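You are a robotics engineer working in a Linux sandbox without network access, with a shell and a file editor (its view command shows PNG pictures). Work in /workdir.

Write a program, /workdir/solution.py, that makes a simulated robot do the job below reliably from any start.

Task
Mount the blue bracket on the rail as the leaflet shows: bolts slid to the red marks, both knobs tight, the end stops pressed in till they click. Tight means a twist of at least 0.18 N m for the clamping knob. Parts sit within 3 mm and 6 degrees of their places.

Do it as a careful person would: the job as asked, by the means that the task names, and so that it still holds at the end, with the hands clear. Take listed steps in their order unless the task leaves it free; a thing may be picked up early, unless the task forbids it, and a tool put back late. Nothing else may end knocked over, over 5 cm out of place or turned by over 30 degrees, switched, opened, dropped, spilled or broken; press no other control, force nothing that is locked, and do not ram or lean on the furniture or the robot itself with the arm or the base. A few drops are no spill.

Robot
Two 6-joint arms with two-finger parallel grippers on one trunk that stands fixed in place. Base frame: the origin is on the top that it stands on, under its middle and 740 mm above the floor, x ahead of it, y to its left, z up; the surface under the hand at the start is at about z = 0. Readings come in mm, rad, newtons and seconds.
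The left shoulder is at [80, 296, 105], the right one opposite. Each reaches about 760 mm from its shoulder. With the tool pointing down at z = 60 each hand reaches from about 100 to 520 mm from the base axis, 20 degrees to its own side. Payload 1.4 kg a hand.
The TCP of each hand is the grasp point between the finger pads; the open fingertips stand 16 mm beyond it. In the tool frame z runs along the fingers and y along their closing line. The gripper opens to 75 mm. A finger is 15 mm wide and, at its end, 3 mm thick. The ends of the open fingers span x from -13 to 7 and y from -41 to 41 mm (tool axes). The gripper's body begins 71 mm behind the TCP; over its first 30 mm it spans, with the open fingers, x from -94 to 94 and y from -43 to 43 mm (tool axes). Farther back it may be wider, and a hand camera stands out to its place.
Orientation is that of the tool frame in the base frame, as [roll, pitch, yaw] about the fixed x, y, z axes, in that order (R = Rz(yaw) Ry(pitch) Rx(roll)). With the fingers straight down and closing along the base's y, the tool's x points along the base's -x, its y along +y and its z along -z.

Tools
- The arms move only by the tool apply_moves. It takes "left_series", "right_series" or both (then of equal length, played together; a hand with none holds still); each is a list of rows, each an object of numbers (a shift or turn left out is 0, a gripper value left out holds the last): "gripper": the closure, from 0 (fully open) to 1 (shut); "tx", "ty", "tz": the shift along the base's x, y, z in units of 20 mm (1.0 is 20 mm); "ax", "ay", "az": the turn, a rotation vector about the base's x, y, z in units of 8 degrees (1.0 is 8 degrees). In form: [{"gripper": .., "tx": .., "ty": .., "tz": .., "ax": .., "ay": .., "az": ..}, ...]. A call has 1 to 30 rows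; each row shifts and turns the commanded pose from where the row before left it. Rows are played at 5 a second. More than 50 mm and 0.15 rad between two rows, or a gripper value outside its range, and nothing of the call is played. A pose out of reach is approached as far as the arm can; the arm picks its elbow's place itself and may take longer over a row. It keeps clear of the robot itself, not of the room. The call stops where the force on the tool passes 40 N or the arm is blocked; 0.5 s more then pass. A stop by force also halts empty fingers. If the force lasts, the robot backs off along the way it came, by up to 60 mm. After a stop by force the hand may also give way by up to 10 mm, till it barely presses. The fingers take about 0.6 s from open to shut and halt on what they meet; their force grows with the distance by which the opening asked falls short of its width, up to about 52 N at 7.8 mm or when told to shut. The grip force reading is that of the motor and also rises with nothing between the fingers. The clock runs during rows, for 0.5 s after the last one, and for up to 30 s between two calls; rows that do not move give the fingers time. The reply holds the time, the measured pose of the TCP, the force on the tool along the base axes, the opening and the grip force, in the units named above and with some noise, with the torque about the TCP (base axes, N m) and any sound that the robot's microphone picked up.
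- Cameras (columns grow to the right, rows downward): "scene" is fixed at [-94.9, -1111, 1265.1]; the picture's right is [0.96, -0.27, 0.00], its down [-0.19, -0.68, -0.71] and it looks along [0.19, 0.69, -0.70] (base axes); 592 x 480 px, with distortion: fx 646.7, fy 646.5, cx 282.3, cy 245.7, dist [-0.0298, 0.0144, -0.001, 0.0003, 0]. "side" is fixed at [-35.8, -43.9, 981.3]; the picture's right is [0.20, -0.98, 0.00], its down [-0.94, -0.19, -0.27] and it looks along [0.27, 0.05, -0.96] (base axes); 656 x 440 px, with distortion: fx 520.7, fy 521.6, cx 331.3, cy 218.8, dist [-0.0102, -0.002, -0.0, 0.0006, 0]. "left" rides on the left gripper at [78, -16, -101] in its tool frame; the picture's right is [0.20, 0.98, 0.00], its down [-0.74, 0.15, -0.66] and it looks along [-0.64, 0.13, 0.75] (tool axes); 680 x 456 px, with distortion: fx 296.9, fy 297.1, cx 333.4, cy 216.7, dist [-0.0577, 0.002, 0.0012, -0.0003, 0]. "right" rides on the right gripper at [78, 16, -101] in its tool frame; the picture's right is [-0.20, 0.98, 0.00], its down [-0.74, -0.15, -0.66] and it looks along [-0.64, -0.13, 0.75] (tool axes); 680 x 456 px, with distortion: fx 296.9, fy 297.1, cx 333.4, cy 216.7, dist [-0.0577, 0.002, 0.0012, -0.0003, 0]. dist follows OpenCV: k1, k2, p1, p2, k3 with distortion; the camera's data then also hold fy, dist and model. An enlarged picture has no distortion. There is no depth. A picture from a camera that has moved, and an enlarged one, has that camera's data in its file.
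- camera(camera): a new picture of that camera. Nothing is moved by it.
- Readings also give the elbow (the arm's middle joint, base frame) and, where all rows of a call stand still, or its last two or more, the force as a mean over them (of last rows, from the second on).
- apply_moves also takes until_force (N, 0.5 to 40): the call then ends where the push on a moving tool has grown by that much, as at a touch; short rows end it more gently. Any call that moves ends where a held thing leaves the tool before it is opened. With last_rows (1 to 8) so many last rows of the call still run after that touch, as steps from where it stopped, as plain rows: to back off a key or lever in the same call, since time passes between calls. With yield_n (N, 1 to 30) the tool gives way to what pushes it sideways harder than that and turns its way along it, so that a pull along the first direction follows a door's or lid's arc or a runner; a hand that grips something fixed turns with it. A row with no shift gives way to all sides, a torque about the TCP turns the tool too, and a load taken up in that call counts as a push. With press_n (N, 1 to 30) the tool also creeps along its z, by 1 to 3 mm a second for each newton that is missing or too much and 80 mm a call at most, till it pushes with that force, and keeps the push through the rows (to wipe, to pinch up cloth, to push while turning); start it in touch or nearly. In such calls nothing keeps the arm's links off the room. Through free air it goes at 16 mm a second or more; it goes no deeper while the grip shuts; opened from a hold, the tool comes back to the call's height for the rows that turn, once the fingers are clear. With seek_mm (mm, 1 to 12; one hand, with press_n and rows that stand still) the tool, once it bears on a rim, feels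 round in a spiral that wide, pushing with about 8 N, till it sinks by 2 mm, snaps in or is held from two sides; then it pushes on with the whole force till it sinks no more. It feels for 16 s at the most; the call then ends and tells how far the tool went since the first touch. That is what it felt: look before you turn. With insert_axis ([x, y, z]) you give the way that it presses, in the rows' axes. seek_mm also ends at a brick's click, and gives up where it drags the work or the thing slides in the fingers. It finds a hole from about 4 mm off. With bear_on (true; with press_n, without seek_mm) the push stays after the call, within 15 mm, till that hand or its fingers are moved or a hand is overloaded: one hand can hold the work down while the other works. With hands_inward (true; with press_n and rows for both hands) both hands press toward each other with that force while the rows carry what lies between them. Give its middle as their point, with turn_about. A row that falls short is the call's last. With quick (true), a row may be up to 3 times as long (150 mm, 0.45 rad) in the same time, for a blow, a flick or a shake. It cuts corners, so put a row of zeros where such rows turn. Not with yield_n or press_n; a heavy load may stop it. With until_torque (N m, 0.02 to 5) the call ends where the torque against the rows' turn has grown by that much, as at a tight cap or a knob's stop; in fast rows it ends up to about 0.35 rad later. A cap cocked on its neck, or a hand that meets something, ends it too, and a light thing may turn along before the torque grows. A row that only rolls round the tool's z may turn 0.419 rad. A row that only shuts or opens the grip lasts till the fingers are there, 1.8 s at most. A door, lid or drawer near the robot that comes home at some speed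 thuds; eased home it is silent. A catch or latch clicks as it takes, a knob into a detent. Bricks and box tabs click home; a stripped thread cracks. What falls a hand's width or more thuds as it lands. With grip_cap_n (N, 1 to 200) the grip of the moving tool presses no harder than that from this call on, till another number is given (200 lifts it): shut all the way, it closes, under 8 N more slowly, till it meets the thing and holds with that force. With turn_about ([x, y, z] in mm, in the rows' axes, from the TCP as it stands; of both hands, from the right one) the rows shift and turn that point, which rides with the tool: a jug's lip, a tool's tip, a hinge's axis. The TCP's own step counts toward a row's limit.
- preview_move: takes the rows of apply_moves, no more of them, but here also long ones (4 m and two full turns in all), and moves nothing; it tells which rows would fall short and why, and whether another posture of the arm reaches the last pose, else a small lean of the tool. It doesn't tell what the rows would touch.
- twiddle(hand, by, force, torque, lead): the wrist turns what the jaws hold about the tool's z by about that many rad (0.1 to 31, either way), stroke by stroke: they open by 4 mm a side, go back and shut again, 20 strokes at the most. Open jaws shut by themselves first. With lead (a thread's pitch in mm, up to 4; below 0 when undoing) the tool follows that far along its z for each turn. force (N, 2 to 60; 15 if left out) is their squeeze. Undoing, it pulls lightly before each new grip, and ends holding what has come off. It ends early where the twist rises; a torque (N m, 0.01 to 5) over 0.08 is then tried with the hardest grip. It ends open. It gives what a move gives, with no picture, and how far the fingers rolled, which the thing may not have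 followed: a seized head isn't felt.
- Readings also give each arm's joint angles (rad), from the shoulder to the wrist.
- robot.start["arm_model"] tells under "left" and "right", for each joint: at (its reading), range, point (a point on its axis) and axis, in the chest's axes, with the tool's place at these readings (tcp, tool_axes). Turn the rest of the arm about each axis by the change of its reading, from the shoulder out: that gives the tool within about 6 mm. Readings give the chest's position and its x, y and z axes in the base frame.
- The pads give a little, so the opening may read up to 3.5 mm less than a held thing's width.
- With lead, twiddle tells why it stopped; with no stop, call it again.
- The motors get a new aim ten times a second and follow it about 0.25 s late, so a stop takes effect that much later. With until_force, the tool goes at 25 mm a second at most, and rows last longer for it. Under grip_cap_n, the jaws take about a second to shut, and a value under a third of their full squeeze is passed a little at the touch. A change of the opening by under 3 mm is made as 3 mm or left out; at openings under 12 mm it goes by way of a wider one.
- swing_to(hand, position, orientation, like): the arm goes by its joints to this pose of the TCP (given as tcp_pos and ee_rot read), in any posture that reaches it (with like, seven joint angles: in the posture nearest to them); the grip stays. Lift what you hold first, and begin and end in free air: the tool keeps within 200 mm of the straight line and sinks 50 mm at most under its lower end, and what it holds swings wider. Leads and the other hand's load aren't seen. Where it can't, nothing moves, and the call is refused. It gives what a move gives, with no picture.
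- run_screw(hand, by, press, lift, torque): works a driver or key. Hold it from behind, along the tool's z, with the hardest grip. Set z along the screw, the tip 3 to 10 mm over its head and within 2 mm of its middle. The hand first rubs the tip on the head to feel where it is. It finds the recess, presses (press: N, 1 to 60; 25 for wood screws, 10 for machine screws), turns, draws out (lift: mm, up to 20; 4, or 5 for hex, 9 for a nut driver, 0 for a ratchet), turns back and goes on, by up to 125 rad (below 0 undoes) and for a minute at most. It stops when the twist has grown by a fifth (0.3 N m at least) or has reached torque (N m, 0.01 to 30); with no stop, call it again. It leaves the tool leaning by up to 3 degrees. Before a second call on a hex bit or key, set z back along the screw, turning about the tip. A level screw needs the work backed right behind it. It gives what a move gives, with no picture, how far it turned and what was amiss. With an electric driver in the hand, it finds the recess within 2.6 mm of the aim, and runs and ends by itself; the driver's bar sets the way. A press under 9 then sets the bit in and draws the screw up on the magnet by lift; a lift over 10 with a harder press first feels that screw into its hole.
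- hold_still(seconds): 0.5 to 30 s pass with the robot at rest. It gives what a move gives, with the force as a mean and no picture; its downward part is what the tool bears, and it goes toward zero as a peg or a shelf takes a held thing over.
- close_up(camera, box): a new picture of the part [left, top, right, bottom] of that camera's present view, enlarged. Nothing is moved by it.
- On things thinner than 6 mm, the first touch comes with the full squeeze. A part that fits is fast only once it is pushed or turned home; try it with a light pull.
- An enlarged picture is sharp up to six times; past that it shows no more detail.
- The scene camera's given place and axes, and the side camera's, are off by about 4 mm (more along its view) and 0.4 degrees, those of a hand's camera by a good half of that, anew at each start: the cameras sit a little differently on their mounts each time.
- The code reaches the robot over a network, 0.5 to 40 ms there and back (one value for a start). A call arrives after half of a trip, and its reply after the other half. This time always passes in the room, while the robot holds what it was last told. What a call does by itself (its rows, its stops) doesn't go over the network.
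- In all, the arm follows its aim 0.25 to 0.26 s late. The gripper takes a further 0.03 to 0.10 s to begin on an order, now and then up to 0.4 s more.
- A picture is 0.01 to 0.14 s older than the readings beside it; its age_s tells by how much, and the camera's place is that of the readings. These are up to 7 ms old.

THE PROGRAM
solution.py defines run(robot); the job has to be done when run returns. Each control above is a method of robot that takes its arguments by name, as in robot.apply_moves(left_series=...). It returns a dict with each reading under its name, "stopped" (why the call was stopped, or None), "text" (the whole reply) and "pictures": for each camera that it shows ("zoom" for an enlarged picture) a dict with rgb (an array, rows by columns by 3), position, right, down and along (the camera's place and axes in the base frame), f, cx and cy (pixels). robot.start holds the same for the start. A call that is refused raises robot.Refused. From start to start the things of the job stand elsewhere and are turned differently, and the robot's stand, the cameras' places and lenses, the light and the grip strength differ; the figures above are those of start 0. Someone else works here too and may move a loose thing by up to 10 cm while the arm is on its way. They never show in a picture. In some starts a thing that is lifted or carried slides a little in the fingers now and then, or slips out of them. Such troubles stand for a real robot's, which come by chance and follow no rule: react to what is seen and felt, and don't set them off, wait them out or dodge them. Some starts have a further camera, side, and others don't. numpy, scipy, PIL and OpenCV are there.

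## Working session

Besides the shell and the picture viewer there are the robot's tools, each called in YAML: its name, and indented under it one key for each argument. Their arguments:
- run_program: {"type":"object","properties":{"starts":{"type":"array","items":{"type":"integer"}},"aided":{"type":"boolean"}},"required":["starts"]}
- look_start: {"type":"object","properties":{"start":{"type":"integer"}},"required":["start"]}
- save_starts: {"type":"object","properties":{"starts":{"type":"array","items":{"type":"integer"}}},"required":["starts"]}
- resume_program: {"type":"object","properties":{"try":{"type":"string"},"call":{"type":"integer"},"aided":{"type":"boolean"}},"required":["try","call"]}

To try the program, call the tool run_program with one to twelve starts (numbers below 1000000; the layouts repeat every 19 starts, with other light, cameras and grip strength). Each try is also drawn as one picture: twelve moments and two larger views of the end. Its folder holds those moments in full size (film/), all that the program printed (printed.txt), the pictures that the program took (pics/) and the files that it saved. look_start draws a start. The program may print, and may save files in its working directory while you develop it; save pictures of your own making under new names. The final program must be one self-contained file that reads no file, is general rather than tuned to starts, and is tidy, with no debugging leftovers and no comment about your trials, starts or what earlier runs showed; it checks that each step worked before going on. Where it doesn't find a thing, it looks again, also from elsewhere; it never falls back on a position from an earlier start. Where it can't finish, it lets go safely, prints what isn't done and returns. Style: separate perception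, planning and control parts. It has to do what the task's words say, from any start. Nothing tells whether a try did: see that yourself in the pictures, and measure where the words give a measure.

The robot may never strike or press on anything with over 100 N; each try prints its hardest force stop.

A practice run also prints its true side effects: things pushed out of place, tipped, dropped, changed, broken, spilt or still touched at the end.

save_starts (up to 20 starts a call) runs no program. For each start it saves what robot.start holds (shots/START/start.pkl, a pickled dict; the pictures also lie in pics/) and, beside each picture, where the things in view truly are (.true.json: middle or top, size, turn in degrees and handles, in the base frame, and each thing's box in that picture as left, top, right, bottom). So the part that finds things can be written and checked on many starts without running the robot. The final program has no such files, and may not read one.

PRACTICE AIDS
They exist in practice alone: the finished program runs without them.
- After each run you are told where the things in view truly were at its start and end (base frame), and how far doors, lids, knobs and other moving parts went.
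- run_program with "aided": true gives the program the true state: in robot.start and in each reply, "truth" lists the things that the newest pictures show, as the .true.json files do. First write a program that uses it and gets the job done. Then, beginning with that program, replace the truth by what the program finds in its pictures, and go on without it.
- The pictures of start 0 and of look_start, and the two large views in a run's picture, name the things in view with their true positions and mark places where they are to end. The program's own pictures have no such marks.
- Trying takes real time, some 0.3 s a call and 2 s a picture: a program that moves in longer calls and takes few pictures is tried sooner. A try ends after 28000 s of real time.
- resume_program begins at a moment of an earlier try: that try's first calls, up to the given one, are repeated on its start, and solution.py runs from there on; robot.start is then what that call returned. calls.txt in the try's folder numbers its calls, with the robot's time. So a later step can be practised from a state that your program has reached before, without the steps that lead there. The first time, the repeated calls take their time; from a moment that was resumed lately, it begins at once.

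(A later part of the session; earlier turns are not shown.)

```bash
cd /workdir && cat src/e_control.py src/f_survey.py
```

```text
# =============================================================================
# CONTROL: moving the soft arms exactly, gripping, and taking pictures
# =============================================================================

ROW_NAMES = ("tx", "ty", "tz", "ax", "ay", "az")
ROW_UNITS = np.repeat([20.0, 8 * DEG], 3)
DITHER = np.array([1, 1, -1, 1, -1, 1])
SHOULDER = np.eye(6)[1]
SLACK = np.array([7, 20, 17, 15, 15, 13]) / 1000   # how far arms of this kind typically trail


class Trouble(Exception):
    """Something didn't go as planned."""


class Arm(ArmModel):
    """One arm with its gripper and camera.

    Friction lets each joint trail its command by some slack, so moves lead by that slack
    and the command is then taken back to the middle, where the joint stays put.
    """

    def __init__(self, robot, side):
        self.robot, self.side, self.lens = robot, side, robot.start["pictures"][side]
        super().__init__(Chain(robot.start, side), np.eye(4))
        self.note(robot.start)
        self.mount, self.mount_support = inverse(self.tool) @ stated_pose(self.lens), 0.15
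        self.wood = wood_chroma(self.lens)
        self.command, self.slack = self.reading, SLACK
        self.sag = self.empty_sag = np.zeros(6)
        self.held, self.width = None, 0.0   # the part in the fingers, posed in the tool frame, and its width

    def note(self, reply):
        R = Rotation.from_euler("xyz", reply[f"{self.side}_ee_rot"]).as_matrix()
        self.reading = self.nominal.inverse(pose(R, reply[f"{self.side}_tcp_pos"]))
        self.opening = float(reply[f"{self.side}_width"])
        self.wrench = np.r_[reply[f"{self.side}_wrist_force"], reply[f"{self.side}_ft_torque"]]
        self.report = reply["text"]

    @property
    def joints(self):
        return self.reading + self.offsets

    @property
    def tool(self):
        return self.chain.forward(self.joints)

    def load(self):
        """The bodies that the hand holds."""
        return [(self.held.kind.shape, self.tool @ self.held.pose)] if self.held else []

    def send(self, rows, **until):
        """Play rows; tells whether the stop that was asked for has ended them."""
        for first in range(0, len(rows), 30):
            reply = self.robot.apply_moves(**{f"{self.side}_series": rows[first:first + 30]}, **until)
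            self.note(reply)
            if reply["stopped"] or "out of reach" in reply["text"]:
                self.command = self.reading
                if until and "asked" in str(reply["stopped"]):
                    return True
                raise Trouble(f"the {self.side} arm stopped: {reply['stopped'] or 'out of reach'}")
        return False

    def play(self, commands, **until):
        """Send these joint commands, one a row; steps too long for a row are split."""
        if not np.isfinite(commands).all():
            raise Trouble(f"the way is out of the {self.side} arm's reach")
        poses, rows = self.nominal.forward(np.vstack([self.command, commands])), []
        for twist in difference(poses[1:], poses[:-1]):
            parts = int(max(length(twist[:3]) / 48, length(twist[3:]) / 0.145)) + 1
            rows += [dict(zip(ROW_NAMES, map(float, twist / parts / ROW_UNITS)))] * parts
        self.command = np.array(commands[-1])
        return self.send(rows, **until)

    def resting(self, q):
        """The command under which the joints stay at these true angles without pushing either way."""
        return q - self.offsets - self.sag

    def leading(self, path):
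        """Commands that make the joints follow a path of true angles in spite of their friction."""
        link, lead, commands = self.joints, np.zeros(6), []
        for q in path:
            moving = ~(abs(q - link) < 0.001)
            lead = np.where(moving, np.sign(q - link) * self.slack, lead)
            if not commands:
                commands.append(link + lead)
            link = np.where(moving, q, link)
            commands.append(link + lead)
        return list(self.resting(np.array(commands)))

    def follow(self, path):
        commands = self.leading(path)
        self.play(commands + [commands[-1]] * 2 + [self.resting(path[-1])])

    def slide(self, *goals, step=8.0):
        """Move the tool straight from pose to pose, by about `step` mm a row."""
        self.follow(np.vstack([self.line(A, B, step) for A, B in zip((self.tool, *goals), goals)]))

    def sunk(self, q, depth):
        """The posture with the tool so much lower by a turn of the shoulder alone."""
        rate = (self.chain.forward(q) - self.chain.forward(q + 0.01 * SHOULDER))[2, 3] / 0.01
        return q + np.multiply.outer(depth, SHOULDER) / rate

    def lower(self, depth):
        """Sink by the shoulder alone; friction holds the other joints, so the tool doesn't stray."""
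        path = self.sunk(self.joints, np.linspace(0, depth, 2 + int(abs(depth) / 2.5)))
        rest = np.where(SHOULDER, self.resting(path), self.command)
        commands = list(rest + np.sign(depth) * self.slack * SHOULDER)
        self.play(commands + [commands[-1]] * 2 + [rest[-1]])

    def press(self, point, forces):
        """Push a point of the tool straight down with one force after another, keeping the wrist straight."""
        start, trim = self.joints, np.zeros(6)
        levers = transform(self.chain.forward(start) - self.chain.forward(start + 0.001 * np.eye(6)), point)[:, 2] / 0.001
        for force in forces:
            command = self.resting(start) + force * levers / STIFFNESS + np.clip(levers / 30, -1, 1) * self.slack + trim
            self.play(np.linspace(self.command, command, 3)[1:])
            trim -= 0.8 * WRIST * (self.joints - start)
            log("press", force, (self.joints - start) * 1000, trim * 1000, self.wrench[:3], np.round(self.wrench[3:], 2).tolist())
            yield

    def relax(self):
        """Stop pushing on anything."""
        self.play([self.resting(self.joints)])

    def reach(self, q, tolerance=0.5, tries=6):
        """Go exactly to a posture close by: come to it from one side, again and again, and learn the sag."""
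        ramp = [-self.slack - 0.012] * 3 + [self.slack - rest for rest in (0.012, 0.009, 0.006, 0.003, 0, 0, 0)]
        for k in range(tries):
            self.play([*self.resting(q + DITHER * ramp), self.resting(q)])
            off = (self.tool - self.chain.forward(q))[:3, 3]
            gain = np.interp(length(off), (0.5, 2.5), (0.4, 0.9))
            self.sag = np.clip(self.sag + gain * (self.joints - q), -0.07, 0.07)
            log("    reach", np.round(off, 2).tolist(), self.sag * 1000)
            if max(length(off[:2]), abs(off[2]) / 2) < tolerance * (1 + 0.1 * k):
                break

    def sweep(self, corners):
        """Follow the corners of a way through free air, easing in and out."""
        dense = np.vstack([np.linspace(a, b, 20) for a, b in zip(corners, corners[1:])])
        tools = self.chain.forward(dense)
        steps = difference(tools[1:], tools[:-1])
        size = np.r_[0, np.cumsum(np.maximum(length(steps[:, :3]) / 36, length(steps[:, 3:]) / 0.125) + 1e-9)]
        rows = np.arange(int(size[-1]) + 3)
        speed = np.minimum(np.minimum(rows, rows[::-1]) * 0.4 + 0.25, 1)
        at = np.cumsum(speed) / speed.sum() * size[-1]
        self.follow(np.column_stack([np.interp(at, size, column) for column in dense.T]))

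    def travel(self, goal, bodies):
        """Go to a posture by a way that keeps the arm and its load clear of the bodies."""
        load = None if self.held is None else transform(self.held.pose, self.held.kind.shape.corners)
        way = self.path(self.joints, goal, self.opening, bodies, load)
        if way is None:
            raise Trouble(f"no clear way for the {self.side} arm")
        self.sweep(way)
        if abs(self.joints - goal).max() > 0.08:
            self.command = self.reading
            raise Trouble(f"the {self.side} arm fell short")

    def feel_slack(self):
        """Rock all joints past their friction, in free air, to learn its size and the middle."""
        middle, swings, ends = self.command, np.array([0.045, -0.04, 0.05, -0.05, 0.04, -0.045]), []
        for swing in swings:
            self.play(np.linspace(self.command, middle + swing * DITHER, 7)[1:])
            ends.append(self.command - self.reading)
        self.slack = (SLACK + np.clip(DITHER * (np.sign(swings) @ ends) / len(swings), 0, 0.06)) / 2
        self.command, self.sag = self.command - np.mean(ends, 0), np.zeros(6)
        self.follow([self.joints])

    def grip(self, opening):
        self.send([{"gripper": float(np.clip(1 - opening / FULL_OPENING, 0, 1))}])

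    def look(self, points=None):
        """A view from the hand's camera; an enlarged one if points are given that it has to show."""
        camera = self.tool @ self.mount
        if points is None:
            picture = self.robot.camera(camera=self.side)["pictures"][self.side]
        else:
            picture = self.robot.close_up(camera=self.side, box=self.frame(camera, points))["pictures"]["zoom"]
        hand = [(make_fingers(round(self.opening, 1)), self.tool), (PALM, self.tool)]
        return View(picture, camera, self.wood, hand)

    def frame(self, camera, points):
        """The box of the camera's picture that holds these points."""
        lens = Lens(self.lens, camera)
        slopes = np.clip((lens.project(points) - lens.middle) / lens.focal, -1.3, 1.3)
        bent = 1 + (0 if self.lens.get("dist") is None else self.lens["dist"][0]) * (slopes ** 2).sum(1, keepdims=True)
        pixels = np.clip(slopes * bent * lens.focal + lens.middle, 0, lens.size)
        half = lens.size * np.clip((np.ptp(pixels, axis=0) / lens.size).max(), 1 / 6, 1) / 2
        middle = np.clip((pixels.min(0) + pixels.max(0)) / 2, half, lens.size - half)
        return [int(v) for v in (*(middle - half), *(middle + half))]

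    def find_fingers(self):
        """Correct the camera's place on the hand by where it sees the fingers, if it sees them better."""
        fingers = make_fingers(round(self.opening, 1), 0, 4)
        view = self.look(transform(self.tool, np.vstack([fingers.corners, [(0, 0, 30)]])))
        view.hand = []
        rest = [(make_fingers(round(self.opening, 1), 4), self.tool)]
        found = fit(fingers, self.tool, [view], rest, (2, 2, 3, 0.002, 0.002, 0.002), view.pose, (24, 14, 8, 4, 3))
        if found.support > self.mount_support:
            self.mount, self.mount_support = inverse(found.pose) @ view.pose, found.support


def calibrate(arms, sightings, rail):
    """Fit each arm's joint offsets, stand and flange to sightings of the rail.

    A sighting holds the arm, its joint readings and the rail's pose in the camera's frame.
    Returns the rail's pose and the typical misfit in mm.
    """
    spreads = np.r_[0.015, 0.015, 0.015, 0.05, 0.04, 0.05, [20] * 3, 0.015, 0.015, 0.002, [1.2] * 3, [0.005] * 3]
    top = shift(z=RAIL_TOP)

    def unpack(x):
        tweaks = x[3:].reshape(len(arms), -1) * spreads
        chains = [arm.nominal.corrected(nudged(arm.nominal.home, tweak[6:12]) @ inverse(arm.nominal.home),
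                                        nudged(np.eye(4), tweak[12:])) for arm, tweak in zip(arms, tweaks)]
        return shift(*x[:2]) @ turn(Z, x[2]), chains, tweaks[:, :6]

    def misfit(x):
        flat, chains, offsets = unpack(x)
        seen, read = [], []
        for arm, chain, offset in zip(arms, chains, offsets):
            read.append((chain.forward(chain.at + offset) - arm.nominal.home)[:3, 3] / 2.5)
            own = [(reading, found) for by, reading, found in sightings if by is arm]
            if own:
                readings, found = map(np.array, zip(*own))
                seen.append(difference(chain.forward(readings + offset) @ arm.mount @ found @ top, flat @ top))
        return np.concatenate([(np.vstack(seen) / np.repeat([0.8, 0.005], 3)).ravel(), *read, x[3:]])

    guess = np.r_[rail[:2, 3], heading(rail[:3, 0]), np.zeros(len(arms) * len(spreads))]
    best = least_squares(misfit, guess, loss="soft_l1", f_scale=2.0, x_scale="jac", ftol=1e-4)
    flat, chains, offsets = unpack(best.x)
    for arm, chain, offset in zip(arms, chains, offsets):
        arm.chain, arm.offsets = chain, offset
    return flat, 0.8 * np.percentile(length(best.fun[:6 * len(sightings)].reshape(-1, 6)[:, :3]), 80)


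# =============================================================================
# THE JOB
# =============================================================================

GOOD = 0.66          # the score from which a sighting is believed
FAIR = 0.5           # the same for a thing that is expected where it is seen
LOOSE_SPREAD = (4, 4, 6, 0.08, 0.08, 0.15)
RAIL_SPREAD = (20, 20, 20, 0.1, 0.1, 0.1)
LOOKOUTS = [(x, s * y) for s in (1, -1) for x, y in ((170, 70), (320, 70), (320, 230), (190, 230), (190, 390), (320, 390))]
FAR_LOOKOUTS = [(x, s * y) for s in (1, -1) for x, y in ((90, 130), (250, 0), (410, 150), (420, 330), (280, 520), (120, 520))]


def around(point, radius):
    return np.asarray(point) + radius * np.vstack([np.eye(3), -np.eye(3)])


class Surveyor:
    """Uses the hands' cameras to calibrate the arms and to keep the scene up to date."""

    def __init__(self, robot):
        self.arms = [Arm(robot, side) for side in ("left", "right")]
        self.scene, self.active = Scene(self.arms), None

    def park(self, arm):
        arm.travel(arm.ready(np.sign(arm.base[1]) * 70 * DEG), self.scene.obstacles(arm))

    def use(self, arm):
        """Only one arm is over the table at a time."""
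        if self.active not in (None, arm):
            self.park(self.active)
        self.active = arm

    def nearest_arms(self, place):
        """The arms in the order of their fitness to look at a place."""
        return sorted(self.arms, key=lambda arm: length(arm.base[:2] - place[:2]) - 130 * (arm is self.active))

    def view_from(self, arm, target, distance, near=None, least=15.0, skip=(), rank=0):
        """Bring an arm's camera to see a point; tells whether there was a way."""
        bodies, near = self.scene.obstacles(arm), arm.joints if near is None else near
        sights = arm.viewpoints(np.asarray(target, float), distance, arm.opening, bodies,
                                self.scene.standing(skip), near, least)
        for q in itertools.islice(sights, rank, rank + 3):
            self.use(arm)
            try:
                arm.travel(q, bodies)
                return True
            except Trouble:
                continue
        return False

    def get_ready(self):
        for arm in self.arms:
            arm.find_fingers()
            arm.sweep([arm.joints, arm.ready(heading(arm.tool[:3, 3] - arm.base))])
            arm.feel_slack()
            self.park(arm)
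        if not any(self.calibrate_arms() for _ in range(3)):
            raise Trouble("the arms couldn't be calibrated")
        self.find_leaflet()
        self.find_things()

    def search_rail(self, arm):
        """Look for the rail anywhere on the table; returns the view and the rail's pose."""
        first = [] if self.scene.rail is None else [self.scene.rail[:2, 3]]
        for place in first + sorted([(240, 0)] + LOOKOUTS, key=lambda p: length(np.array(p) - (240, 0))):
            if self.view_from(arm, (*place, 60), 270, least=35, skip=self.scene.boards):
                view, others = arm.look(), [thing.body for thing in self.scene.fixed]
                found = locate(RAIL, [view], others, np.r_[place, 0], 170, RAIL_SPREAD, 4, 10)
                if found.score > GOOD:
                    return view, found.pose
        raise Trouble("the rail wasn't found")

    def calibrate_arms(self):
        """See the rail from very different postures and fit the arms' errors to that; tells if it fits."""
        scene, sightings = self.scene, []
        for arm in self.arms:
            view, seen = self.search_rail(arm)
            scene.rail = flattened(seen) if scene.rail is None else scene.rail
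            bodies, target = scene.obstacles(arm), transform(scene.rail, (0, 0, RAIL_TOP + 1))
            postures = [q for distance in (170, 230, 300) for q in
                        arm.viewpoints(target, distance, arm.opening, bodies, scene.standing(), arm.joints, 30)]
            for k, q in enumerate([None] + far_apart(np.array(postures), arm.joints, 8)):
                if q is not None:
                    view, seen = self.rail_from(arm, q)
                if seen is not None:
                    sightings.append((arm, arm.reading, inverse(view.pose) @ seen))
                    if k < 4:
                        arm.find_fingers()
                    scene.rail, misfit = calibrate(self.arms, sightings, scene.rail)
        return misfit < 3 and all(sum(by is arm for by, _, _ in sightings) >= 6 for arm in self.arms)

    def rail_from(self, arm, posture):
        """A view of the rail from a posture and the rail's pose in it, if it is seen."""
        try:
            arm.travel(posture, self.scene.obstacles(arm))
        except Trouble:
            return None, None
        view, others, rail = arm.look(), [thing.body for thing in self.scene.fixed], self.scene.rail
        found = sight(RAIL, rail, [view], others, (10, 10, 10, 0.04, 0.04, 0.04), reach=12)
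        if found.score < 0.8:
            anew = locate(RAIL, [view], others, rail[:3, 3], 60, RAIL_SPREAD, 4, 10)
            found = max(found, anew, key=lambda s: s.score)
        return view, found.pose if found.score > GOOD else None

    def find_leaflet(self):
        for arm, y in itertools.product(self.nearest_arms(np.zeros(2)), (0, 150, -150)):
            self.use(arm)
            arm.travel(arm.ready(heading(np.array([450, y, 0]) - arm.base)), self.scene.obstacles(arm))
            view, others = arm.look(), self.scene.standing()
            for T in coarse_poses(LEAFLET_FOOT, [view], [view.hidden(others)], np.array([450, y, 0.0]), 250,
                                  LEAFLET_FOOT.rests)[:1]:
                found = sight(LEAFLET, T, [view], others, (15, 15, 2, 0.01, 0.01, 0.05), reach=15)
                if found.support > 0.3:
                    self.scene.leaflet = Thing(LEAFLET, found.pose)
                    return

    def missing(self, kind):
        held = [arm.held for arm in self.arms if arm.held]
        known = [part.kind for part in self.scene.loose + held] + [k for k, _ in self.scene.mounted]
        return kind.count - known.count(kind)

    def find_things(self):
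        views = [self.scan(place) for place in sorted(LOOKOUTS, key=lambda p: p[1] > 0)]
        self.find_boards([view for view in views if view is not None])

    def scan(self, place):
        """Look at a stretch of table and bring the loose parts up to date; returns the view."""
        scene, target = self.scene, np.r_[place, 20.0]
        arm = next((arm for arm in self.nearest_arms(target) if self.view_from(arm, target, 290, skip=scene.loose)), None)
        if arm is None:
            return None
        view = arm.look()
        hidden = view.hidden(scene.standing(scene.boards + scene.loose))
        bare = np.float32(view.colours[WOOD] > 0.5) * ~hidden
        scene.bare |= (sample(bare, view.project(CELLS), 0) > 0.9) & (length(CELLS - view.eye) < 550)
        for kind in PARTS:
            self.spot(arm, view, kind)
        return view

    def spot(self, arm, view, kind):
        """Take a close look at each unexplained patch that might be a missing part of this kind."""
        scene, looked = self.scene, []
        for place in patches(kind, view, view.hidden(scene.standing(scene.boards), 4), 20):
            looked += [part.centre for part in scene.loose if part.kind is kind]
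            near = any(length((place - other)[:2]) < kind.shape.radius for other in looked)
            if self.missing(kind) and not near and self.within_reach(place) and length(place - view.eye) < 420:
                looked.append(place)
                found = self.inspect(arm, kind, place)
                if found is not None:
                    scene.loose.append(Thing(kind, found))

    def within_reach(self, place):
        return place[0] > 20 and min(length((place - arm.base)[:2]) for arm in self.arms) < 520

    def inspect(self, arm, kind, place, skip=()):
        """The pose of a part near a place, from a close-up; None if there is none to be seen."""
        radius, others = kind.shape.radius, self.scene.standing([*self.scene.boards, *skip])
        view = arm.look(around(place, 1.3 * radius + 12))
        seed = np.r_[place[:2], np.mean(kind.heights)]
        found = locate(kind, [view], others, seed, 0.7 * radius + 8, LOOSE_SPREAD)
        if found.score < GOOD or not view.shows(transform(found.pose, kind.shape.corners)).all():
            return None
        return settled(kind, found, view, others).pose

    def find_boards(self, views):
        scene = self.scene
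        for _ in BOARDS:
            others = scene.standing()
            seeds = [(place, view) for view in views
                     for place in patches(BOARDS[0], view, view.hidden(others), BOARD_TOP, 0.3)[:1]]
            seeds.sort(key=lambda pair: length(pair[0] - pair[1].eye))
            for place, _ in seeds[:3]:
                close = sorted(views, key=lambda view: angle_between(place - view.eye, view.pose[:3, :3] @ (0, -0.3, 1)))[:4]
                found, kind = max(((locate(kind, close, others, place * (1, 1, 0), 90, (8, 8, 1, 0.005, 0.005, 0.05), 2, 6), kind)
                                   for kind in BOARDS), key=lambda pair: pair[0].score)
                if found.score > 0.35:
                    scene.boards.append(Thing(kind, found.pose))
                    break
```

```bash
cd /workdir && cat src/g_job.py; cat dev/harness.py; cat solution.py; cat dev/ed.py; cat dev/p1.py; cat tools/build.py
```

```text
HELD_SPREAD = (1.2, 0.5, 1.2, 0.012, 0.025, 0.05)
SLIPPED_SPREAD = (3, 1, 4, 0.03, 0.15, 0.15)


class Handler(Surveyor):
    """Takes parts, keeps track of them in the fingers and brings them to poses on the rail."""

    def fetch(self, part, ends, failed):
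        """Take a part in the way that suits its next move; returns that plan."""
        scene, liked = self.scene, []
        for _ in range(6):
            transfer = plan_transfer(scene, self.arms, part, ends, [(old, 3) for old in failed] + liked)
            if transfer is None:
                raise Trouble(f"no way to take the {part.kind.name}")
            arm, hover = transfer.arm, moved(part.pose @ transfer.grasp, RAISE * Z)
            off = difference(hover, arm.tool)
            log("plan", part.kind.name, arm.side, "%.1f" % transfer.cost, "end", transfer.end, "lean %.0f" % (angle_between(hover[:3, 2], -Z) / DEG), hover[:3, 3], None if transfer.relay is None else transfer.relay[:3, 3])
            if liked and arm is self.active and length(off[:3]) < 10 and length(off[3:]) < 0.25:
                failed.append(transfer)
                self.take(transfer, part)
                return transfer
            self.use(arm)
            arm.grip(transfer.width + SPARE_OPENING)
            arm.travel(arm.chain.inverse(hover), scene.obstacles(arm))
            self.refresh(arm, part)
            liked = [(transfer, -1.5)]
        raise Trouble(f"the {part.kind.name} isn't seen clearly")

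    def refresh(self, arm, part):
        """Look closely at a loose part; it is struck off if it is no longer there."""
        kind, others = part.kind, self.scene.standing([part, *self.scene.boards])
        view = arm.look(around(part.centre, 1.2 * kind.shape.radius + 6))
        seed = np.r_[part.centre[:2], transform(part.pose, kind.shape.corners)[:, 2].min()]
        found = max(sight(kind, part.pose, [view], others, LOOSE_SPREAD, reach=4),
                    locate(kind, [view], others, seed, 20, LOOSE_SPREAD), key=lambda s: s.score)
        if found.score < FAIR:
            self.scene.loose.remove(part)
            raise Trouble(f"the {kind.name} isn't where it was")
        part.pose = nearest_alike(kind, settled(kind, found, view, others).pose, part.pose)

    def take(self, transfer, part):
        arm, grasp = transfer.arm, part.pose @ transfer.grasp
        arm.grip(transfer.width + SPARE_OPENING)
        arm.slide(moved(grasp, 25 * Z), grasp)
        arm.reach(arm.chain.inverse(grasp), 0.9, 4)
        log("at grasp", difference(arm.tool, grasp) * np.repeat([1, 1000], 3))
        arm.empty_sag = arm.sag
        arm.grip(0)
        log("width", arm.opening, transfer.width)
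        arm.held, arm.width = Thing(part.kind, inverse(transfer.grasp)), transfer.width
        self.scene.loose.remove(part)
        lifted = moved(arm.tool, RAISE * Z)
        arm.slide(lifted, step=5)
        arm.reach(arm.chain.inverse(lifted), 2, 2)
        self.see_held(arm)

    def see_held(self, arm, others=()):
        """Renew the held part's pose in the fingers."""
        kind, T = arm.held.kind, arm.tool @ arm.held.pose
        if not -4.5 < arm.opening - arm.width < 2.5:
            raise Trouble(f"the {kind.name} isn't in the fingers")
        view = arm.look(around(transform(T, kind.shape.centre), kind.shape.radius + 6))
        found = sight(kind, T, [view], others, HELD_SPREAD, arm.tool @ shift(z=10))
        log("held", difference(inverse(arm.tool) @ found.pose, arm.held.pose) * np.repeat([1, 1000], 3))
        arm.held.pose = inverse(arm.tool) @ found.pose

    def see_rail(self, arm):
        """The rail's pose as this arm sees it now."""
        scene = self.scene
        others = scene.on_rail() + arm.load()
        found = sight(RAIL, scene.rail, [arm.look()], others, (3, 3, 2, 0.008, 0.008, 0.01), reach=4)
        if found.support < 0.3:
            raise Trouble("the rail isn't where it was")
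        scene.rail = flattened(found.pose)
        return found.pose

    def carry(self, arm, end):
        """Bring the held part over the start of its route, turned in the handiest of its alike ways."""
        held, bodies = arm.held, self.scene.obstacles(arm)
        route = self.scene.rail @ route_of(held.kind, end)
        costs = route_costs(arm, held.kind, route, inverse(held.pose)[None], arm.width, bodies)[:, 0]
        if not np.isfinite(costs.min()):
            raise Trouble(f"the {held.kind.name} can't be brought to its place in this grasp")
        held.pose = held.pose @ inverse(held.kind.alike()[costs.argmin()])
        q = arm.chain.inverse(route[0] @ inverse(held.pose))
        arm.travel(q, bodies)
        arm.reach(q, 2, 2)

    def aim(self, arm, goal, height, tolerance):
        """Hold the part so that lowering it by `height` takes it to a goal in the rail's frame."""
        for k in range(6):
            self.see_held(arm)
            rail = self.see_rail(arm)
            q = arm.sunk(arm.chain.inverse(rail @ goal @ inverse(arm.held.pose)), -height)
            off = difference(arm.chain.forward(q) @ arm.held.pose, arm.tool @ arm.held.pose)
            log("aim", off * np.repeat([1, 1000], 3))
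            if max(length(off[:2]), abs(off[2]) / 2, 30 * length(off[3:])) < tolerance * (1 + 0.1 * k):
                return rail
            if length(off[:3]) > 5:
                arm.slide(arm.chain.forward(q))
            arm.reach(q, 0.8 * tolerance)
        raise Trouble(f"the {arm.held.kind.name} can't be held steady over its place")

    def release(self, arm):
        arm.sag = arm.empty_sag
        arm.relax()
        arm.grip(arm.width + 9)
        arm.held = None
        arm.slide(moved(arm.tool, RAISE * Z), step=5)

    def leave(self, arm, end, rail, spread, height=None):
        """Let go of the held part on the rail and see where it is."""
        kind = arm.held.kind
        self.scene.mounted[kind, end] = moved(place_of(kind, end), (self.held_on(arm, rail) - place_of(kind, end))[:3, 3] * (1, 1, 0))
        if height:
            self.scene.mounted[kind, end][2, 3] = height
        self.release(arm)
        found = self.see_mounted(arm, kind, end, self.see_rail(arm), spread)
        self.scene.mounted[kind, end] = found.pose

    def see_mounted(self, arm, kind, end, rail, spread, reach=3.0):
        """Fit a part at its place on the rail; returns its sighting, in the rail's frame."""
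        T = rail @ self.scene.mounted.get((kind, end), place_of(kind, end))
        view = arm.look(around(transform(T, kind.shape.centre), kind.shape.radius + 8))
        others = [(RAIL.shape, rail)] + self.scene.on_rail(rail, [(kind, end)]) + arm.load()
        found = sight(kind, T, [view], others, spread, pose(rail[:3, :3], T[:3, 3]), reach)
        found.pose = inverse(rail) @ found.pose
        log("mounted", kind.name, end, difference(found.pose, place_of(kind, end)) * np.repeat([1, 1000], 3))
        return found


class Fitter(Handler):
    """Mounts the parts."""

    def held_on(self, arm, rail):
        return inverse(rail) @ arm.tool @ arm.held.pose

    def slide_held(self, arm, rail, *goals, step=3.0):
        arm.slide(*[rail @ goal @ inverse(arm.held.pose) for goal in goals], step=step)
        log("slid", difference(self.held_on(arm, rail), goals[-1]) * np.repeat([1, 1000], 3), arm.wrench[:3])

    def mount_bolt(self, arm, end):
        def at(x):
            return shift(end * x, 0, SLOT_FLOOR - 0.7)

        rail = self.aim(arm, shift(end * LANDING, 0, SLOT_FLOOR), 5, 1.0)
        arm.lower(6)
        log("lowered", self.held_on(arm, rail)[:3, 3])
        self.slide_held(arm, rail, at(98), at(78))
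        self.slide_held(arm, rail, at(MARK))
        for _ in range(3):
            rail = self.see_rail(arm)
            self.see_held(arm, [(RAIL.shape, rail)])
            log("bolt at", self.held_on(arm, rail)[:3, 3])
            if abs(self.held_on(arm, rail)[0, 3] - end * MARK) < 0.7:
                break
            self.slide_held(arm, rail, at(MARK))
        self.leave(arm, end, rail, (2, 0.4, 0.2, 0.005, 0.005, 0.05))

    def enter(self, arm, mouth, tolerance):
        """Lower the held part past the pose where it meets what it fits on; returns the rail's pose."""
        for k in range(7):
            aside = (k > 1) * 1.2 * np.array([np.cos(2.5 * k), np.sin(2.5 * k), 0])
            rail = self.aim(arm, moved(mouth, aside - 2 * Z), 6, tolerance)
            arm.lower(12)
            log("entered", self.held_on(arm, rail)[:3, 3] - mouth[:3, 3])
            if self.held_on(arm, rail)[2, 3] < mouth[2, 3] - 4:
                return rail
            arm.lower(-8)
        raise Trouble(f"the {arm.held.kind.name} doesn't go on")

    def bolt_tip(self, arm, end):
        rail = self.see_rail(arm)
        found = self.see_mounted(arm, BOLT, end, rail, (2, 0.4, 0.2, 0.005, 0.005, 0.02))
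        self.scene.mounted[BOLT, end] = found.pose
        return transform(found.pose, (0, 0, BOLT_LENGTH))

    def mount_bracket(self, arm, end):
        place = place_of(BRACKET, end)
        rail = self.enter(arm, shift(z=SLOT_FLOOR + BOLT_LENGTH), 0.8)
        self.slide_held(arm, rail, moved(place, 3 * Z))
        rail = self.aim(arm, place, 3, 0.8)
        arm.lower(9)
        log("lowered", self.held_on(arm, rail)[:3, 3])
        self.leave(arm, end, rail, (2, 1, 0.5, 0.01, 0.01, 0.03))

    def mount_washer(self, arm, end):
        rail = self.enter(arm, pose(p=self.bolt_tip(arm, end)), 0.5)
        self.leave(arm, end, rail, (2, 1, 1, 0.02, 0.02, 0.01))

    def mount_knob(self, arm, end):
        """Set the knob on its bolt and give it a first turn, so that the thread takes."""
        grasp, bodies = inverse(arm.held.pose), self.scene.obstacles(arm)
        tip = self.bolt_tip(arm, end)
        cost, angles = plan_stroke(arm, self.scene.rail @ pose(p=tip - 4 * Z), grasp, bodies)
        log("stroke", cost, angles / DEG)
        arm.travel(arm.chain.inverse(self.scene.rail @ pose(p=tip + 25 * Z) @ turn(Z, angles[0]) @ grasp), bodies)
        rail = self.aim(arm, pose(p=tip - Z) @ turn(Z, angles[0]), 5, 0.6)
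        arm.lower(10)
        log("lowered", self.held_on(arm, rail)[:3, 3])
        turns = np.linspace(angles[0], angles[-1], 4 * len(angles))
        arm.follow(arm.chain.inverse(rail @ pose(p=tip - 5 * Z) @ turn(Z, turns) @ inverse(arm.held.pose)))
        self.leave(arm, end, rail, (2, 1, 3, 0.03, 0.03, 0.1), tip[2] - 2.5)

    def see_knob(self, arm, end):
        """The rail's pose, and the knob's place in the rail's frame."""
        rail = self.see_rail(arm)
        found = self.see_mounted(arm, KNOB, end, rail, (2, 0.6, 1, 0.01, 0.01, 0.2))
        self.scene.mounted[KNOB, end] = found.pose
        return rail, found.pose[:3, 3] * (1, 0, 1)

    def tighten(self, end):
        scene, place = self.scene, place_of(KNOB, end)
        plans = [(*plan_stroke(arm, scene.rail @ place, TURNING_GRASP, scene.obstacles(arm, [(KNOB, end)])), arm) for arm in self.arms]
        log("strokes", [(c, a / DEG) for c, a, _ in plans])
        _, angles, arm = min(plans, key=lambda plan: plan[0] - 0.5 * (plan[2] is self.active))
        self.use(arm)
        arm.grip(TURNING_OPENING)
        above = moved(scene.rail @ pose(p=scene.mounted[KNOB, end][:3, 3]) @ turn(Z, angles[0]) @ TURNING_GRASP, 25 * Z)
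        arm.travel(arm.chain.inverse(above), scene.obstacles(arm))
        aside = np.zeros(len(angles))
        for _ in range(60):
            for _ in range(4):
                rail, knob = self.see_knob(arm, end)
                grasp = rail @ pose(p=knob) @ turn(Z, angles[0]) @ TURNING_GRASP
                off = difference(grasp, arm.tool)
                log("regrasp", off * np.repeat([1, 1000], 3))
                if length(off[:3]) < 2.5:
                    break
                if length(off[:3]) > 10:
                    arm.reach(arm.chain.inverse(moved(grasp, 15 * Z)), 1, 3)
                    arm.slide(grasp)
                arm.reach(arm.chain.inverse(grasp), 1, 3)
            arm.grip(0)
            held = inverse(TURNING_GRASP)
            held[0, 3] = (inverse(arm.tool) @ rail @ pose(p=knob))[0, 3]
            for k in range(1, len(angles)):
                turns = np.linspace(angles[k - 1], angles[k], 6)[1:]
                heights = knob[2] + PITCH * (turns - angles[0]) / (2 * np.pi)
                along = end * MARK + np.interp(-turns, -angles, aside)
                path = arm.chain.inverse(rail @ pose(p=np.c_[along, 0 * along, heights]) @ turn(Z, turns) @ inverse(held))
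                stopped = arm.play(arm.leading(path), until_torque=0.15)
                now = inverse(rail) @ arm.tool @ held
                log("  turn", k, np.round(now[:3, 3], 2).tolist(), "%.1f" % heights[-1], "lag %.0f" % (1000 * wrapped(heading(now[:3, 0]) - angles[k])), arm.wrench[:3], np.round(arm.wrench[3:], 2).tolist(), arm.opening, aside)
                if stopped:
                    return arm, rail, held, angles
                aside[k] = np.clip(aside[k] - 0.5 * (now[0, 3] - end * MARK), -3, 3)
            arm.relax()
            arm.grip(TURNING_OPENING)
            turns = np.linspace(angles[-1], angles[0], 4 * len(angles) - 3)
            arm.follow(arm.chain.inverse(rail @ shift(end * MARK, 0, heights[-1]) @ turn(Z, turns) @ TURNING_GRASP))

    def mount_stop(self, arm, end):
        place = place_of(STOP, end)
        rail = self.aim(arm, moved(place, (TAB - 2) * Z), 6, 0.6)
        arm.lower(13)
        log("lowered", self.held_on(arm, rail)[:3, 3])
        mark(arm.robot, self, "stop_in")
        for _ in arm.press(arm.held.pose[:3, 3], np.arange(3, 37, 3)):
            log("   ", difference(self.held_on(arm, rail), place) * np.repeat([1, 1000], 3))
        arm.play(np.linspace(arm.command, arm.resting(arm.joints), 6))
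        self.leave(arm, end, rail, (2, 0.5, 2, 0.02, 0.02, 0.03))
"""dev only: logs calls, fits and state"""
import os; os.environ['OMP_NUM_THREADS']=os.environ['OPENBLAS_NUM_THREADS']='1'
import sys,pickle,time,traceback,shutil; sys.path[:0]=['/workdir/build']
import core
from core import np,cv2
cv2.setNumThreads(1); np.set_printoptions(precision=1,suppress=True,linewidth=200)
class Spy:
    def __init__(s,robot,n0=0):
        s.r=robot; s.start=robot.start; s.Refused=robot.Refused; s.n=n0; s.clock=0; s.calls=[]; s.f=open('dev.log','w',buffering=1); s.t0=time.time(); s.fits=[]; s.truth=robot.start.get('truth')
    def log(s,*a): print('[%d %.0fs/%.0f]'%(s.n,s.clock,time.time()-s.t0),*a,file=s.f)
    def __getattr__(s,name):
        fn=getattr(s.r,name)
        def call(**k):
            r=fn(**k); s.n+=1; s.clock=r.get('clock',s.clock); s.truth=r.get('truth',s.truth)
            s.calls.append((s.n,name,k,{a:b for a,b in r.items() if a not in('pictures','truth')}))
            extra=[l for l in r['text'].split('\n') if not l.startswith(('left_','right_','clock','chest','left joints','right joints','left mean','right mean')) and 'times; it has' not in l and l.strip()]
            if name not in('camera','close_up') and(r['stopped'] or extra): s.log('  !',name,r['stopped'],' | '.join(extra)[:400])
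            return r
        return call
    def __getstate__(s): return {}
    def __setstate__(s,d): pass
NAMES={id(v.shape):k for k,v in vars(core).items() if isinstance(v,core.Kind)}
NAMES.update({id(b.shape):'BOARD%d'%i for i,b in enumerate(core.BOARDS)})
def install(spy):
    core.log=spy.log
    look=core.Arm.look
    def look2(self,*a,**k):
        v=look(self,*a,**k); v.n=spy.n; spy.fits.append(('view',spy.n,self.side,v.pose,self.wood,self.opening,self.tool,self.reading)); return v
    core.Arm.look=look2
    depth=[0]
    def wrap(name):
        fn=getattr(core,name)
        def w(*a,**k):
            depth[0]+=1; t=time.process_time()
            try: r=fn(*a,**k)
            finally: depth[0]-=1
            if depth[0]==0:
                shape=a[0] if name=='fit' else a[0].shape; views=a[1] if name=='locate' else [a[2]] if name=='settled' else a[2]; others=a[2] if name=='locate' else a[3]
                nm=NAMES.get(id(shape),'FINGERS')
                spy.fits.append(('fit',[v.n for v in views],name,nm,r.pose,r.support,r.colouring,r.strain,[(NAMES.get(id(s)),T) for s,T in others]))
                spy.log('   ',name,nm,'pic',views[0].n,'sup %.2f col %.2f strain %.1f score %.2f'%(r.support,r.colouring,r.strain,r.score),core.transform(r.pose,shape.centre),'tilt %.1f'%(core.angle_between(r.pose[:3,2],core.Z)/core.DEG),'%.1fs'%(time.process_time()-t))
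            return r
        setattr(core,name,w)
    for n in('fit','sight','locate','settled'): wrap(n)
class P(pickle.Pickler):
    def persistent_id(s,o):
        if isinstance(o,Spy): return 'robot'
        for k,v in vars(core).items():
            if v is o and isinstance(o,core.Kind): return k
        for i,b in enumerate(core.BOARDS):
            if b is o: return 'BOARDS[%d]'%i
def save(obj,f): P(open(f,'wb')).dump(obj)
def restore(f,robot=None):
    class U(pickle.Unpickler):
        def persistent_load(s,k): return robot if k=='robot' else eval(k,vars(core))
    return U(open(f,'rb')).load()
def finish(spy): pickle.dump((spy.calls,spy.fits),open('spy.pkl','wb'))
def resumed(spy,f):
    s=restore(f,spy); s.__class__=core.Fitter
    for a in s.arms: a.note(spy.start)
    return s
def mark(spy,s,name): save(s,name+'.pkl'); spy.log('MARK',name,'call',spy.n)
import sys; sys.path.insert(0,'/workdir/dev')
from harness import *
from core import *
import core; core.mark=mark
def run(robot):
    spy=Spy(robot,335); install(spy); log=spy.log
    try:
        s=resumed(spy,'/workdir/runs/021_start0/washer0.pkl')
        for a in s.arms: a.empty_sag=np.zeros(6)
        ends=[-1,1]
        for part in [p for p in s.scene.loose if p.kind is STOP]:
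            t=s.fetch(part,ends,[]); s.carry(t.arm,t.end); s.mount_stop(t.arm,t.end); ends.remove(t.end); mark(spy,s,'stop%d'%len(ends))
    except Exception: spy.log(traceback.format_exc())
    finally: finish(spy)
def sub(f,a,b,n=1):
    s=open(f).read(); assert s.count(a)>=1,(f,a); open(f,'w').write(s.replace(a,b) if n==0 else s.replace(a,b,n))
def cut(f,a,b,new):
    "replace from marker a up to marker b (None: the end)"
    s=open(f).read(); i=s.index(a); j=len(s) if b is None else s.index(b,i+1); open(f,'w').write(s[:i]+new+s[j:])
A,B,C,D,Ec,F,G=['/workdir/src/'+x for x in('a_geometry.py','b_shapes.py','c_perception.py','d_planning.py','e_control.py','f_survey.py','g_job.py')]
import sys,pickle,time; sys.path[:0]=['/workdir/build','/workdir/dev']
from core import *
from truth import truth
np.set_printoptions(precision=1,suppress=True,linewidth=170)
KIND={'short slot bolt':BOLT,'gold washer':WASHER,'clamping knob':KNOB,'end stop':STOP,'angle bracket':BRACKET,'slotted rail':RAIL,'short bolt board':BOARDS[0],'bracket board':BOARDS[1]}
def world(i):
    s=pickle.load(open(f'/workdir/shots/{i}/start.pkl','rb')); arms=[]
    for h in('left','right'):
        T=pose(Rotation.from_euler('xyz',s[h+'_ee_rot']).as_matrix(),s[h+'_tcp_pos']); a=ArmModel(Chain(s,h),inverse(T)@stated_pose(s['pictures'][h])); a.side=h; arms.append(a)
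    sc=Scene(arms)
    for t in truth(i):
        if 'size' not in t: continue
        yaw=t['yaw']*DEG; c=np.array(t['centre'])
        if t['name']=='rail leaflet': sc.leaflet=Thing(LEAFLET,shift(*c[:2])@turn(Z,yaw)@shift(y=-96)); continue
        k=KIND[t['name']]
        if k is RAIL: sc.rail=shift(*c[:2])@turn(Z,yaw)
        elif k in BOARDS: sc.boards.append(Thing(k,shift(*c[:2])@turn(Z,yaw)))
        else:
            rest=min(k.rests,key=lambda r:abs(abs(r[1])-t['tilt'])); z=t['foot_top_z'][0]; z=0 if z<6 else z
            sc.loose.append(Thing(k,k.resting(rest,yaw,(c[0],c[1],z)))); sc.loose[-1].tilt=t['tilt']
    sc.bare=(CELLS[...,0]>50)&(CELLS[...,0]<460)&(abs(CELLS[...,1])<520)
    return sc,arms
if __name__=='__main__':
  sc,arms=world(0); ch=arms[0].chain; q=np.random.default_rng(0).uniform([-1.5,-.5,.6,-1.4,.3,-2],[1.5,1.2,2.5,1.4,2.8,2],(1000,6)); e=abs(ch.inverse(ch.forward(q))-q).max(1); print('ik',np.percentile(e,[50,90,99])*1000)
  for a in arms: print(a.chain.forward(a.ready(0))[:3,3],a.chain.forward(a.ready(1.3))[:3,3])
  for i in map(int,sys.argv[1:]):
    sc,arms=world(i); out=[]; t0=time.time()
    for k in PARTS:
        ends=[1] if k is BRACKET else [-1,1]
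        for p in [p for p in sc.loose if p.kind is k]:
            o=k.name[:4]+(str(p.tilt) if p.tilt else '')+':'
            for _ in range(5):
                t=plan_transfer(sc,arms,p,ends)
                if t is None: o+='NONE'; break
                lean=angle_between((p.pose@t.grasp)[:3,2],-Z)/DEG
                o+='%s%.0f'%(t.arm.side[0].upper(),t.cost)+('/%.0f'%lean if lean>5 else '')
                if t.relay is None: ends.remove(t.end); sc.mounted[k,t.end]=place_of(k,t.end); break
                T=t.relay@inverse(t.grasp); 
                rest=min(k.rests[:2],key=lambda r:abs(abs(r[1])*DEG-angle_between(T[:3,2],Z)))
                zz=Z if rest[1]==0 else unit(T[:3,2]*(1,1,0))*np.sin(rest[1]*DEG)+Z*np.cos(rest[1]*DEG)
                T=pose(aligning(T[:3,2],zz)@T[:3,:3],T[:3,3]); p.pose=moved(T,-Z*transform(T,k.shape.corners)[:,2].min()); o+='>(%d,%d,%d)'%(*p.centre[:2],rest[1])
            sc.loose.remove(p); out.append(o)
    print(i,'%.0fs'%(time.time()-t0),' '.join(out),flush=True)
import glob,os,sys
os.makedirs('/workdir/build',exist_ok=True)
s=''.join(open(f).read() for f in sorted(glob.glob('/workdir/src/*.py')))
open('/workdir/build/core.py','w').write(s)
if 'final' in sys.argv: open('/workdir/solution.py','w').write(s)
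print(s.count('\n'),'lines')
```

View /workdir/start0/pics/000_scene.png

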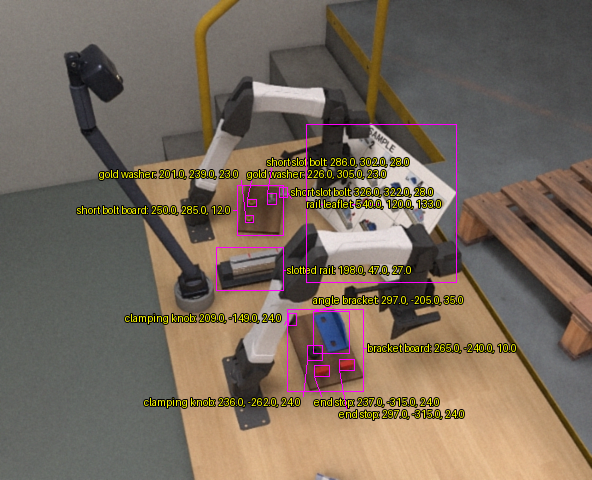

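```bash
cd /workdir && ls runs dev tmp | head -150; cat dev/show.py; cat dev/cmp.py; cat dev/truth.py
```

```text
dev:
__pycache__
a_geometry.py
c1.py
c2.py
c3.py
c4.py
c5.py
cmp.py
ed.py
f2.py
fing0.pkl
fing1.pkl
harness.py
k1.py
kin0.py
kinobs.pkl
models0.py
models1.py
p1.py
parts0.pkl
railfit.pkl
railposes.pkl
show.py
t1.py
t10.py
t2.py
t3.py
t4.py
t5.py
t6.py
t7.py
t8.py
t9.py
truth.py
vis0.py

runs:
002_start0
003_start0
004_start5
005_start0
006_start0
007_start0
008_start0
009_start0
010_start0
011_start13
011_start8
012_start0
013_start0
013_start13
014_start0
015_start0
015_start13
015_start3
016_start0
016_start1
016_start13
016_start2
016_start7
016_start8
017_start0
017_start13
017_start2
017_start8
018_start0
019_start0
019_start2
019_start8
020_start0
021_start0
022_start0
023_start0
024_start0
025_start0

tmp:
a.png
e.py
l.txt
t.py
"""python dev/show.py RUN out.png [pic numbers | kind names]: draws logged fits"""
import sys,glob,json,os,pickle; sys.path.insert(0,'/workdir/dev')
from harness import *
from core import *
SH={n:(getattr(core,n).shape if hasattr(core,n) else BOARDS[int(n[-1])].shape) for n in NAMES.values()}
class Run:
    def __init__(s,r):
        s.d=glob.glob(f'/workdir/runs/{r}*')[0]; s.calls,s.fits=pickle.load(open(s.d+'/spy.pkl','rb'))
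        files=sorted((f for f in glob.glob(s.d+'/pics/*.png') if not os.path.basename(f).startswith('000_')),key=lambda f:int(os.path.basename(f).split('_')[0]))
        cams=[c[0] for c in s.calls if c[1] in('camera','close_up')]
        s.file=dict(zip(cams[::-1],files[::-1])); s.views={f[1]:f for f in s.fits if f[0]=='view'}
    def pic(s,n):
        f=s.file[n]; c=json.load(open(f[:-4]+'.json')); c['rgb']=cv2.imread(f)[...,::-1].copy(); return c
    def view(s,n):
        _,_,side,P,wood,opening,tool,reading=s.views[n][:8]
        v=View(s.pic(n),P,wood,[(make_fingers(round(opening,1)),tool),(PALM,tool)]); v.n=n; v.tool=tool; v.opening=opening; v.side=side; v.reading=reading; return v
    def shape(s,nm,n): return SH.get(nm) or make_fingers(round(s.views[n][5],1),0,4)
    def others(s,f): return [(s.shape(a,f[1][0]),T) for a,T in f[8] if a]
def draw(v,items,others=(),im=None,col=(0,255,0),hand=True):
    im=np.clip(v.image,0,255).astype(np.uint8)[...,::-1].copy() if im is None else im
    h=v.hand
    if not hand: v.hand=[]
    for sh,T in items:
        o=Outline(sh,T,v,list(others),3,spacing=3)
        for x,y in np.rint(o.pixels).astype(int): im[y,x]=col
    v.hand=h
    return im
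def tile(ims,out,cols=2,w=680):
    ims=[cv2.resize(i,(w,int(w*456/680)),interpolation=cv2.INTER_AREA) for i in ims]
    while len(ims)%cols: ims.append(ims[0]*0)
    cv2.imwrite(out,np.vstack([np.hstack(ims[i:i+cols]) for i in range(0,len(ims),cols)]))
if __name__=='__main__':
    r=Run(sys.argv[1]); sel=sys.argv[3:]; ims=[]
    ns=[n for n in r.views if str(n) in sel or any(f[0]=='fit' and f[1][0]==n and f[3] in sel for f in r.fits)]
    for n in ns:
        v=r.view(n); im=draw(v,v.hand[:1],col=(255,0,255),hand=False); txt=str(n)
        last={}
        for f in r.fits:
            if f[0]=='fit' and f[1][0]==n: last[f[3],tuple(np.round(f[4][:3,3]/15))]=f
        for f in last.values():
            im=draw(v,[(r.shape(f[3],n),f[4])],r.others(f),im,hand=f[3]!='FINGERS'); txt+=' %s %.2f/%.2f'%(f[3][:4],f[5],f[6])
        cv2.putText(im,txt,(4,20),0,0.65,(0,255,255),2); ims.append(im)
    c=1 if len(ims)==1 else 2 if len(ims)<=6 else 3 if len(ims)<=12 else 4
    tile(ims,sys.argv[2],c,[680,680,520,420][c-1]); print(ns)
import sys; sys.path.insert(0,'/workdir/dev')
from show import *
from p1 import world
for d in sorted(glob.glob(f'/workdir/runs/{sys.argv[1]}_*')):
    st=int(d.split('start')[1]); w,_=world(st%19); L=open(d+'/dev.log').read()
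    if not os.path.exists(d+'/state.pkl'): print(st,L[-600:]); continue
    S=restore(d+'/state.pkl'); sc=S.scene; o=[]
    for t in w.loose+w.boards+[w.leaflet]:
        c=[p for p in sc.loose+sc.boards+[sc.leaflet] if p and p.kind is t.kind]
        p=min(c,key=lambda p:length(p.centre-t.centre)) if c else None
        tl=lambda x:angle_between(x.pose[:3,2],Z)/DEG
        o.append(t.kind.name[:4]+(':MISSING' if p is None or length(p.centre-t.centre)>25 else ':%.0f,%.0f'%(length((p.centre-t.centre)[:2]),(p.centre-t.centre)[2])+(' TILT %.0f/%.0f'%(tl(p),getattr(t,'tilt',0)) if abs(tl(p)-getattr(t,'tilt',0))>4 else '')))
    print(st,L.split('\n')[-2].split(']')[0],'rail %.1f'%length(sc.rail[:2,3]-w.rail[:2,3]),' '.join(o))
import json,glob,numpy as np
def truth(i):
    seen={}
    for f in glob.glob(f'/workdir/shots/{i}/pics/*.true.json'):
        d=json.load(open(f)); d=d['things'] if isinstance(d,dict) and 'things' in d else d
        for t in d: seen[(t['name'],tuple(t.get('centre',t.get('top',[]))))]=t
    return list(seen.values())
```

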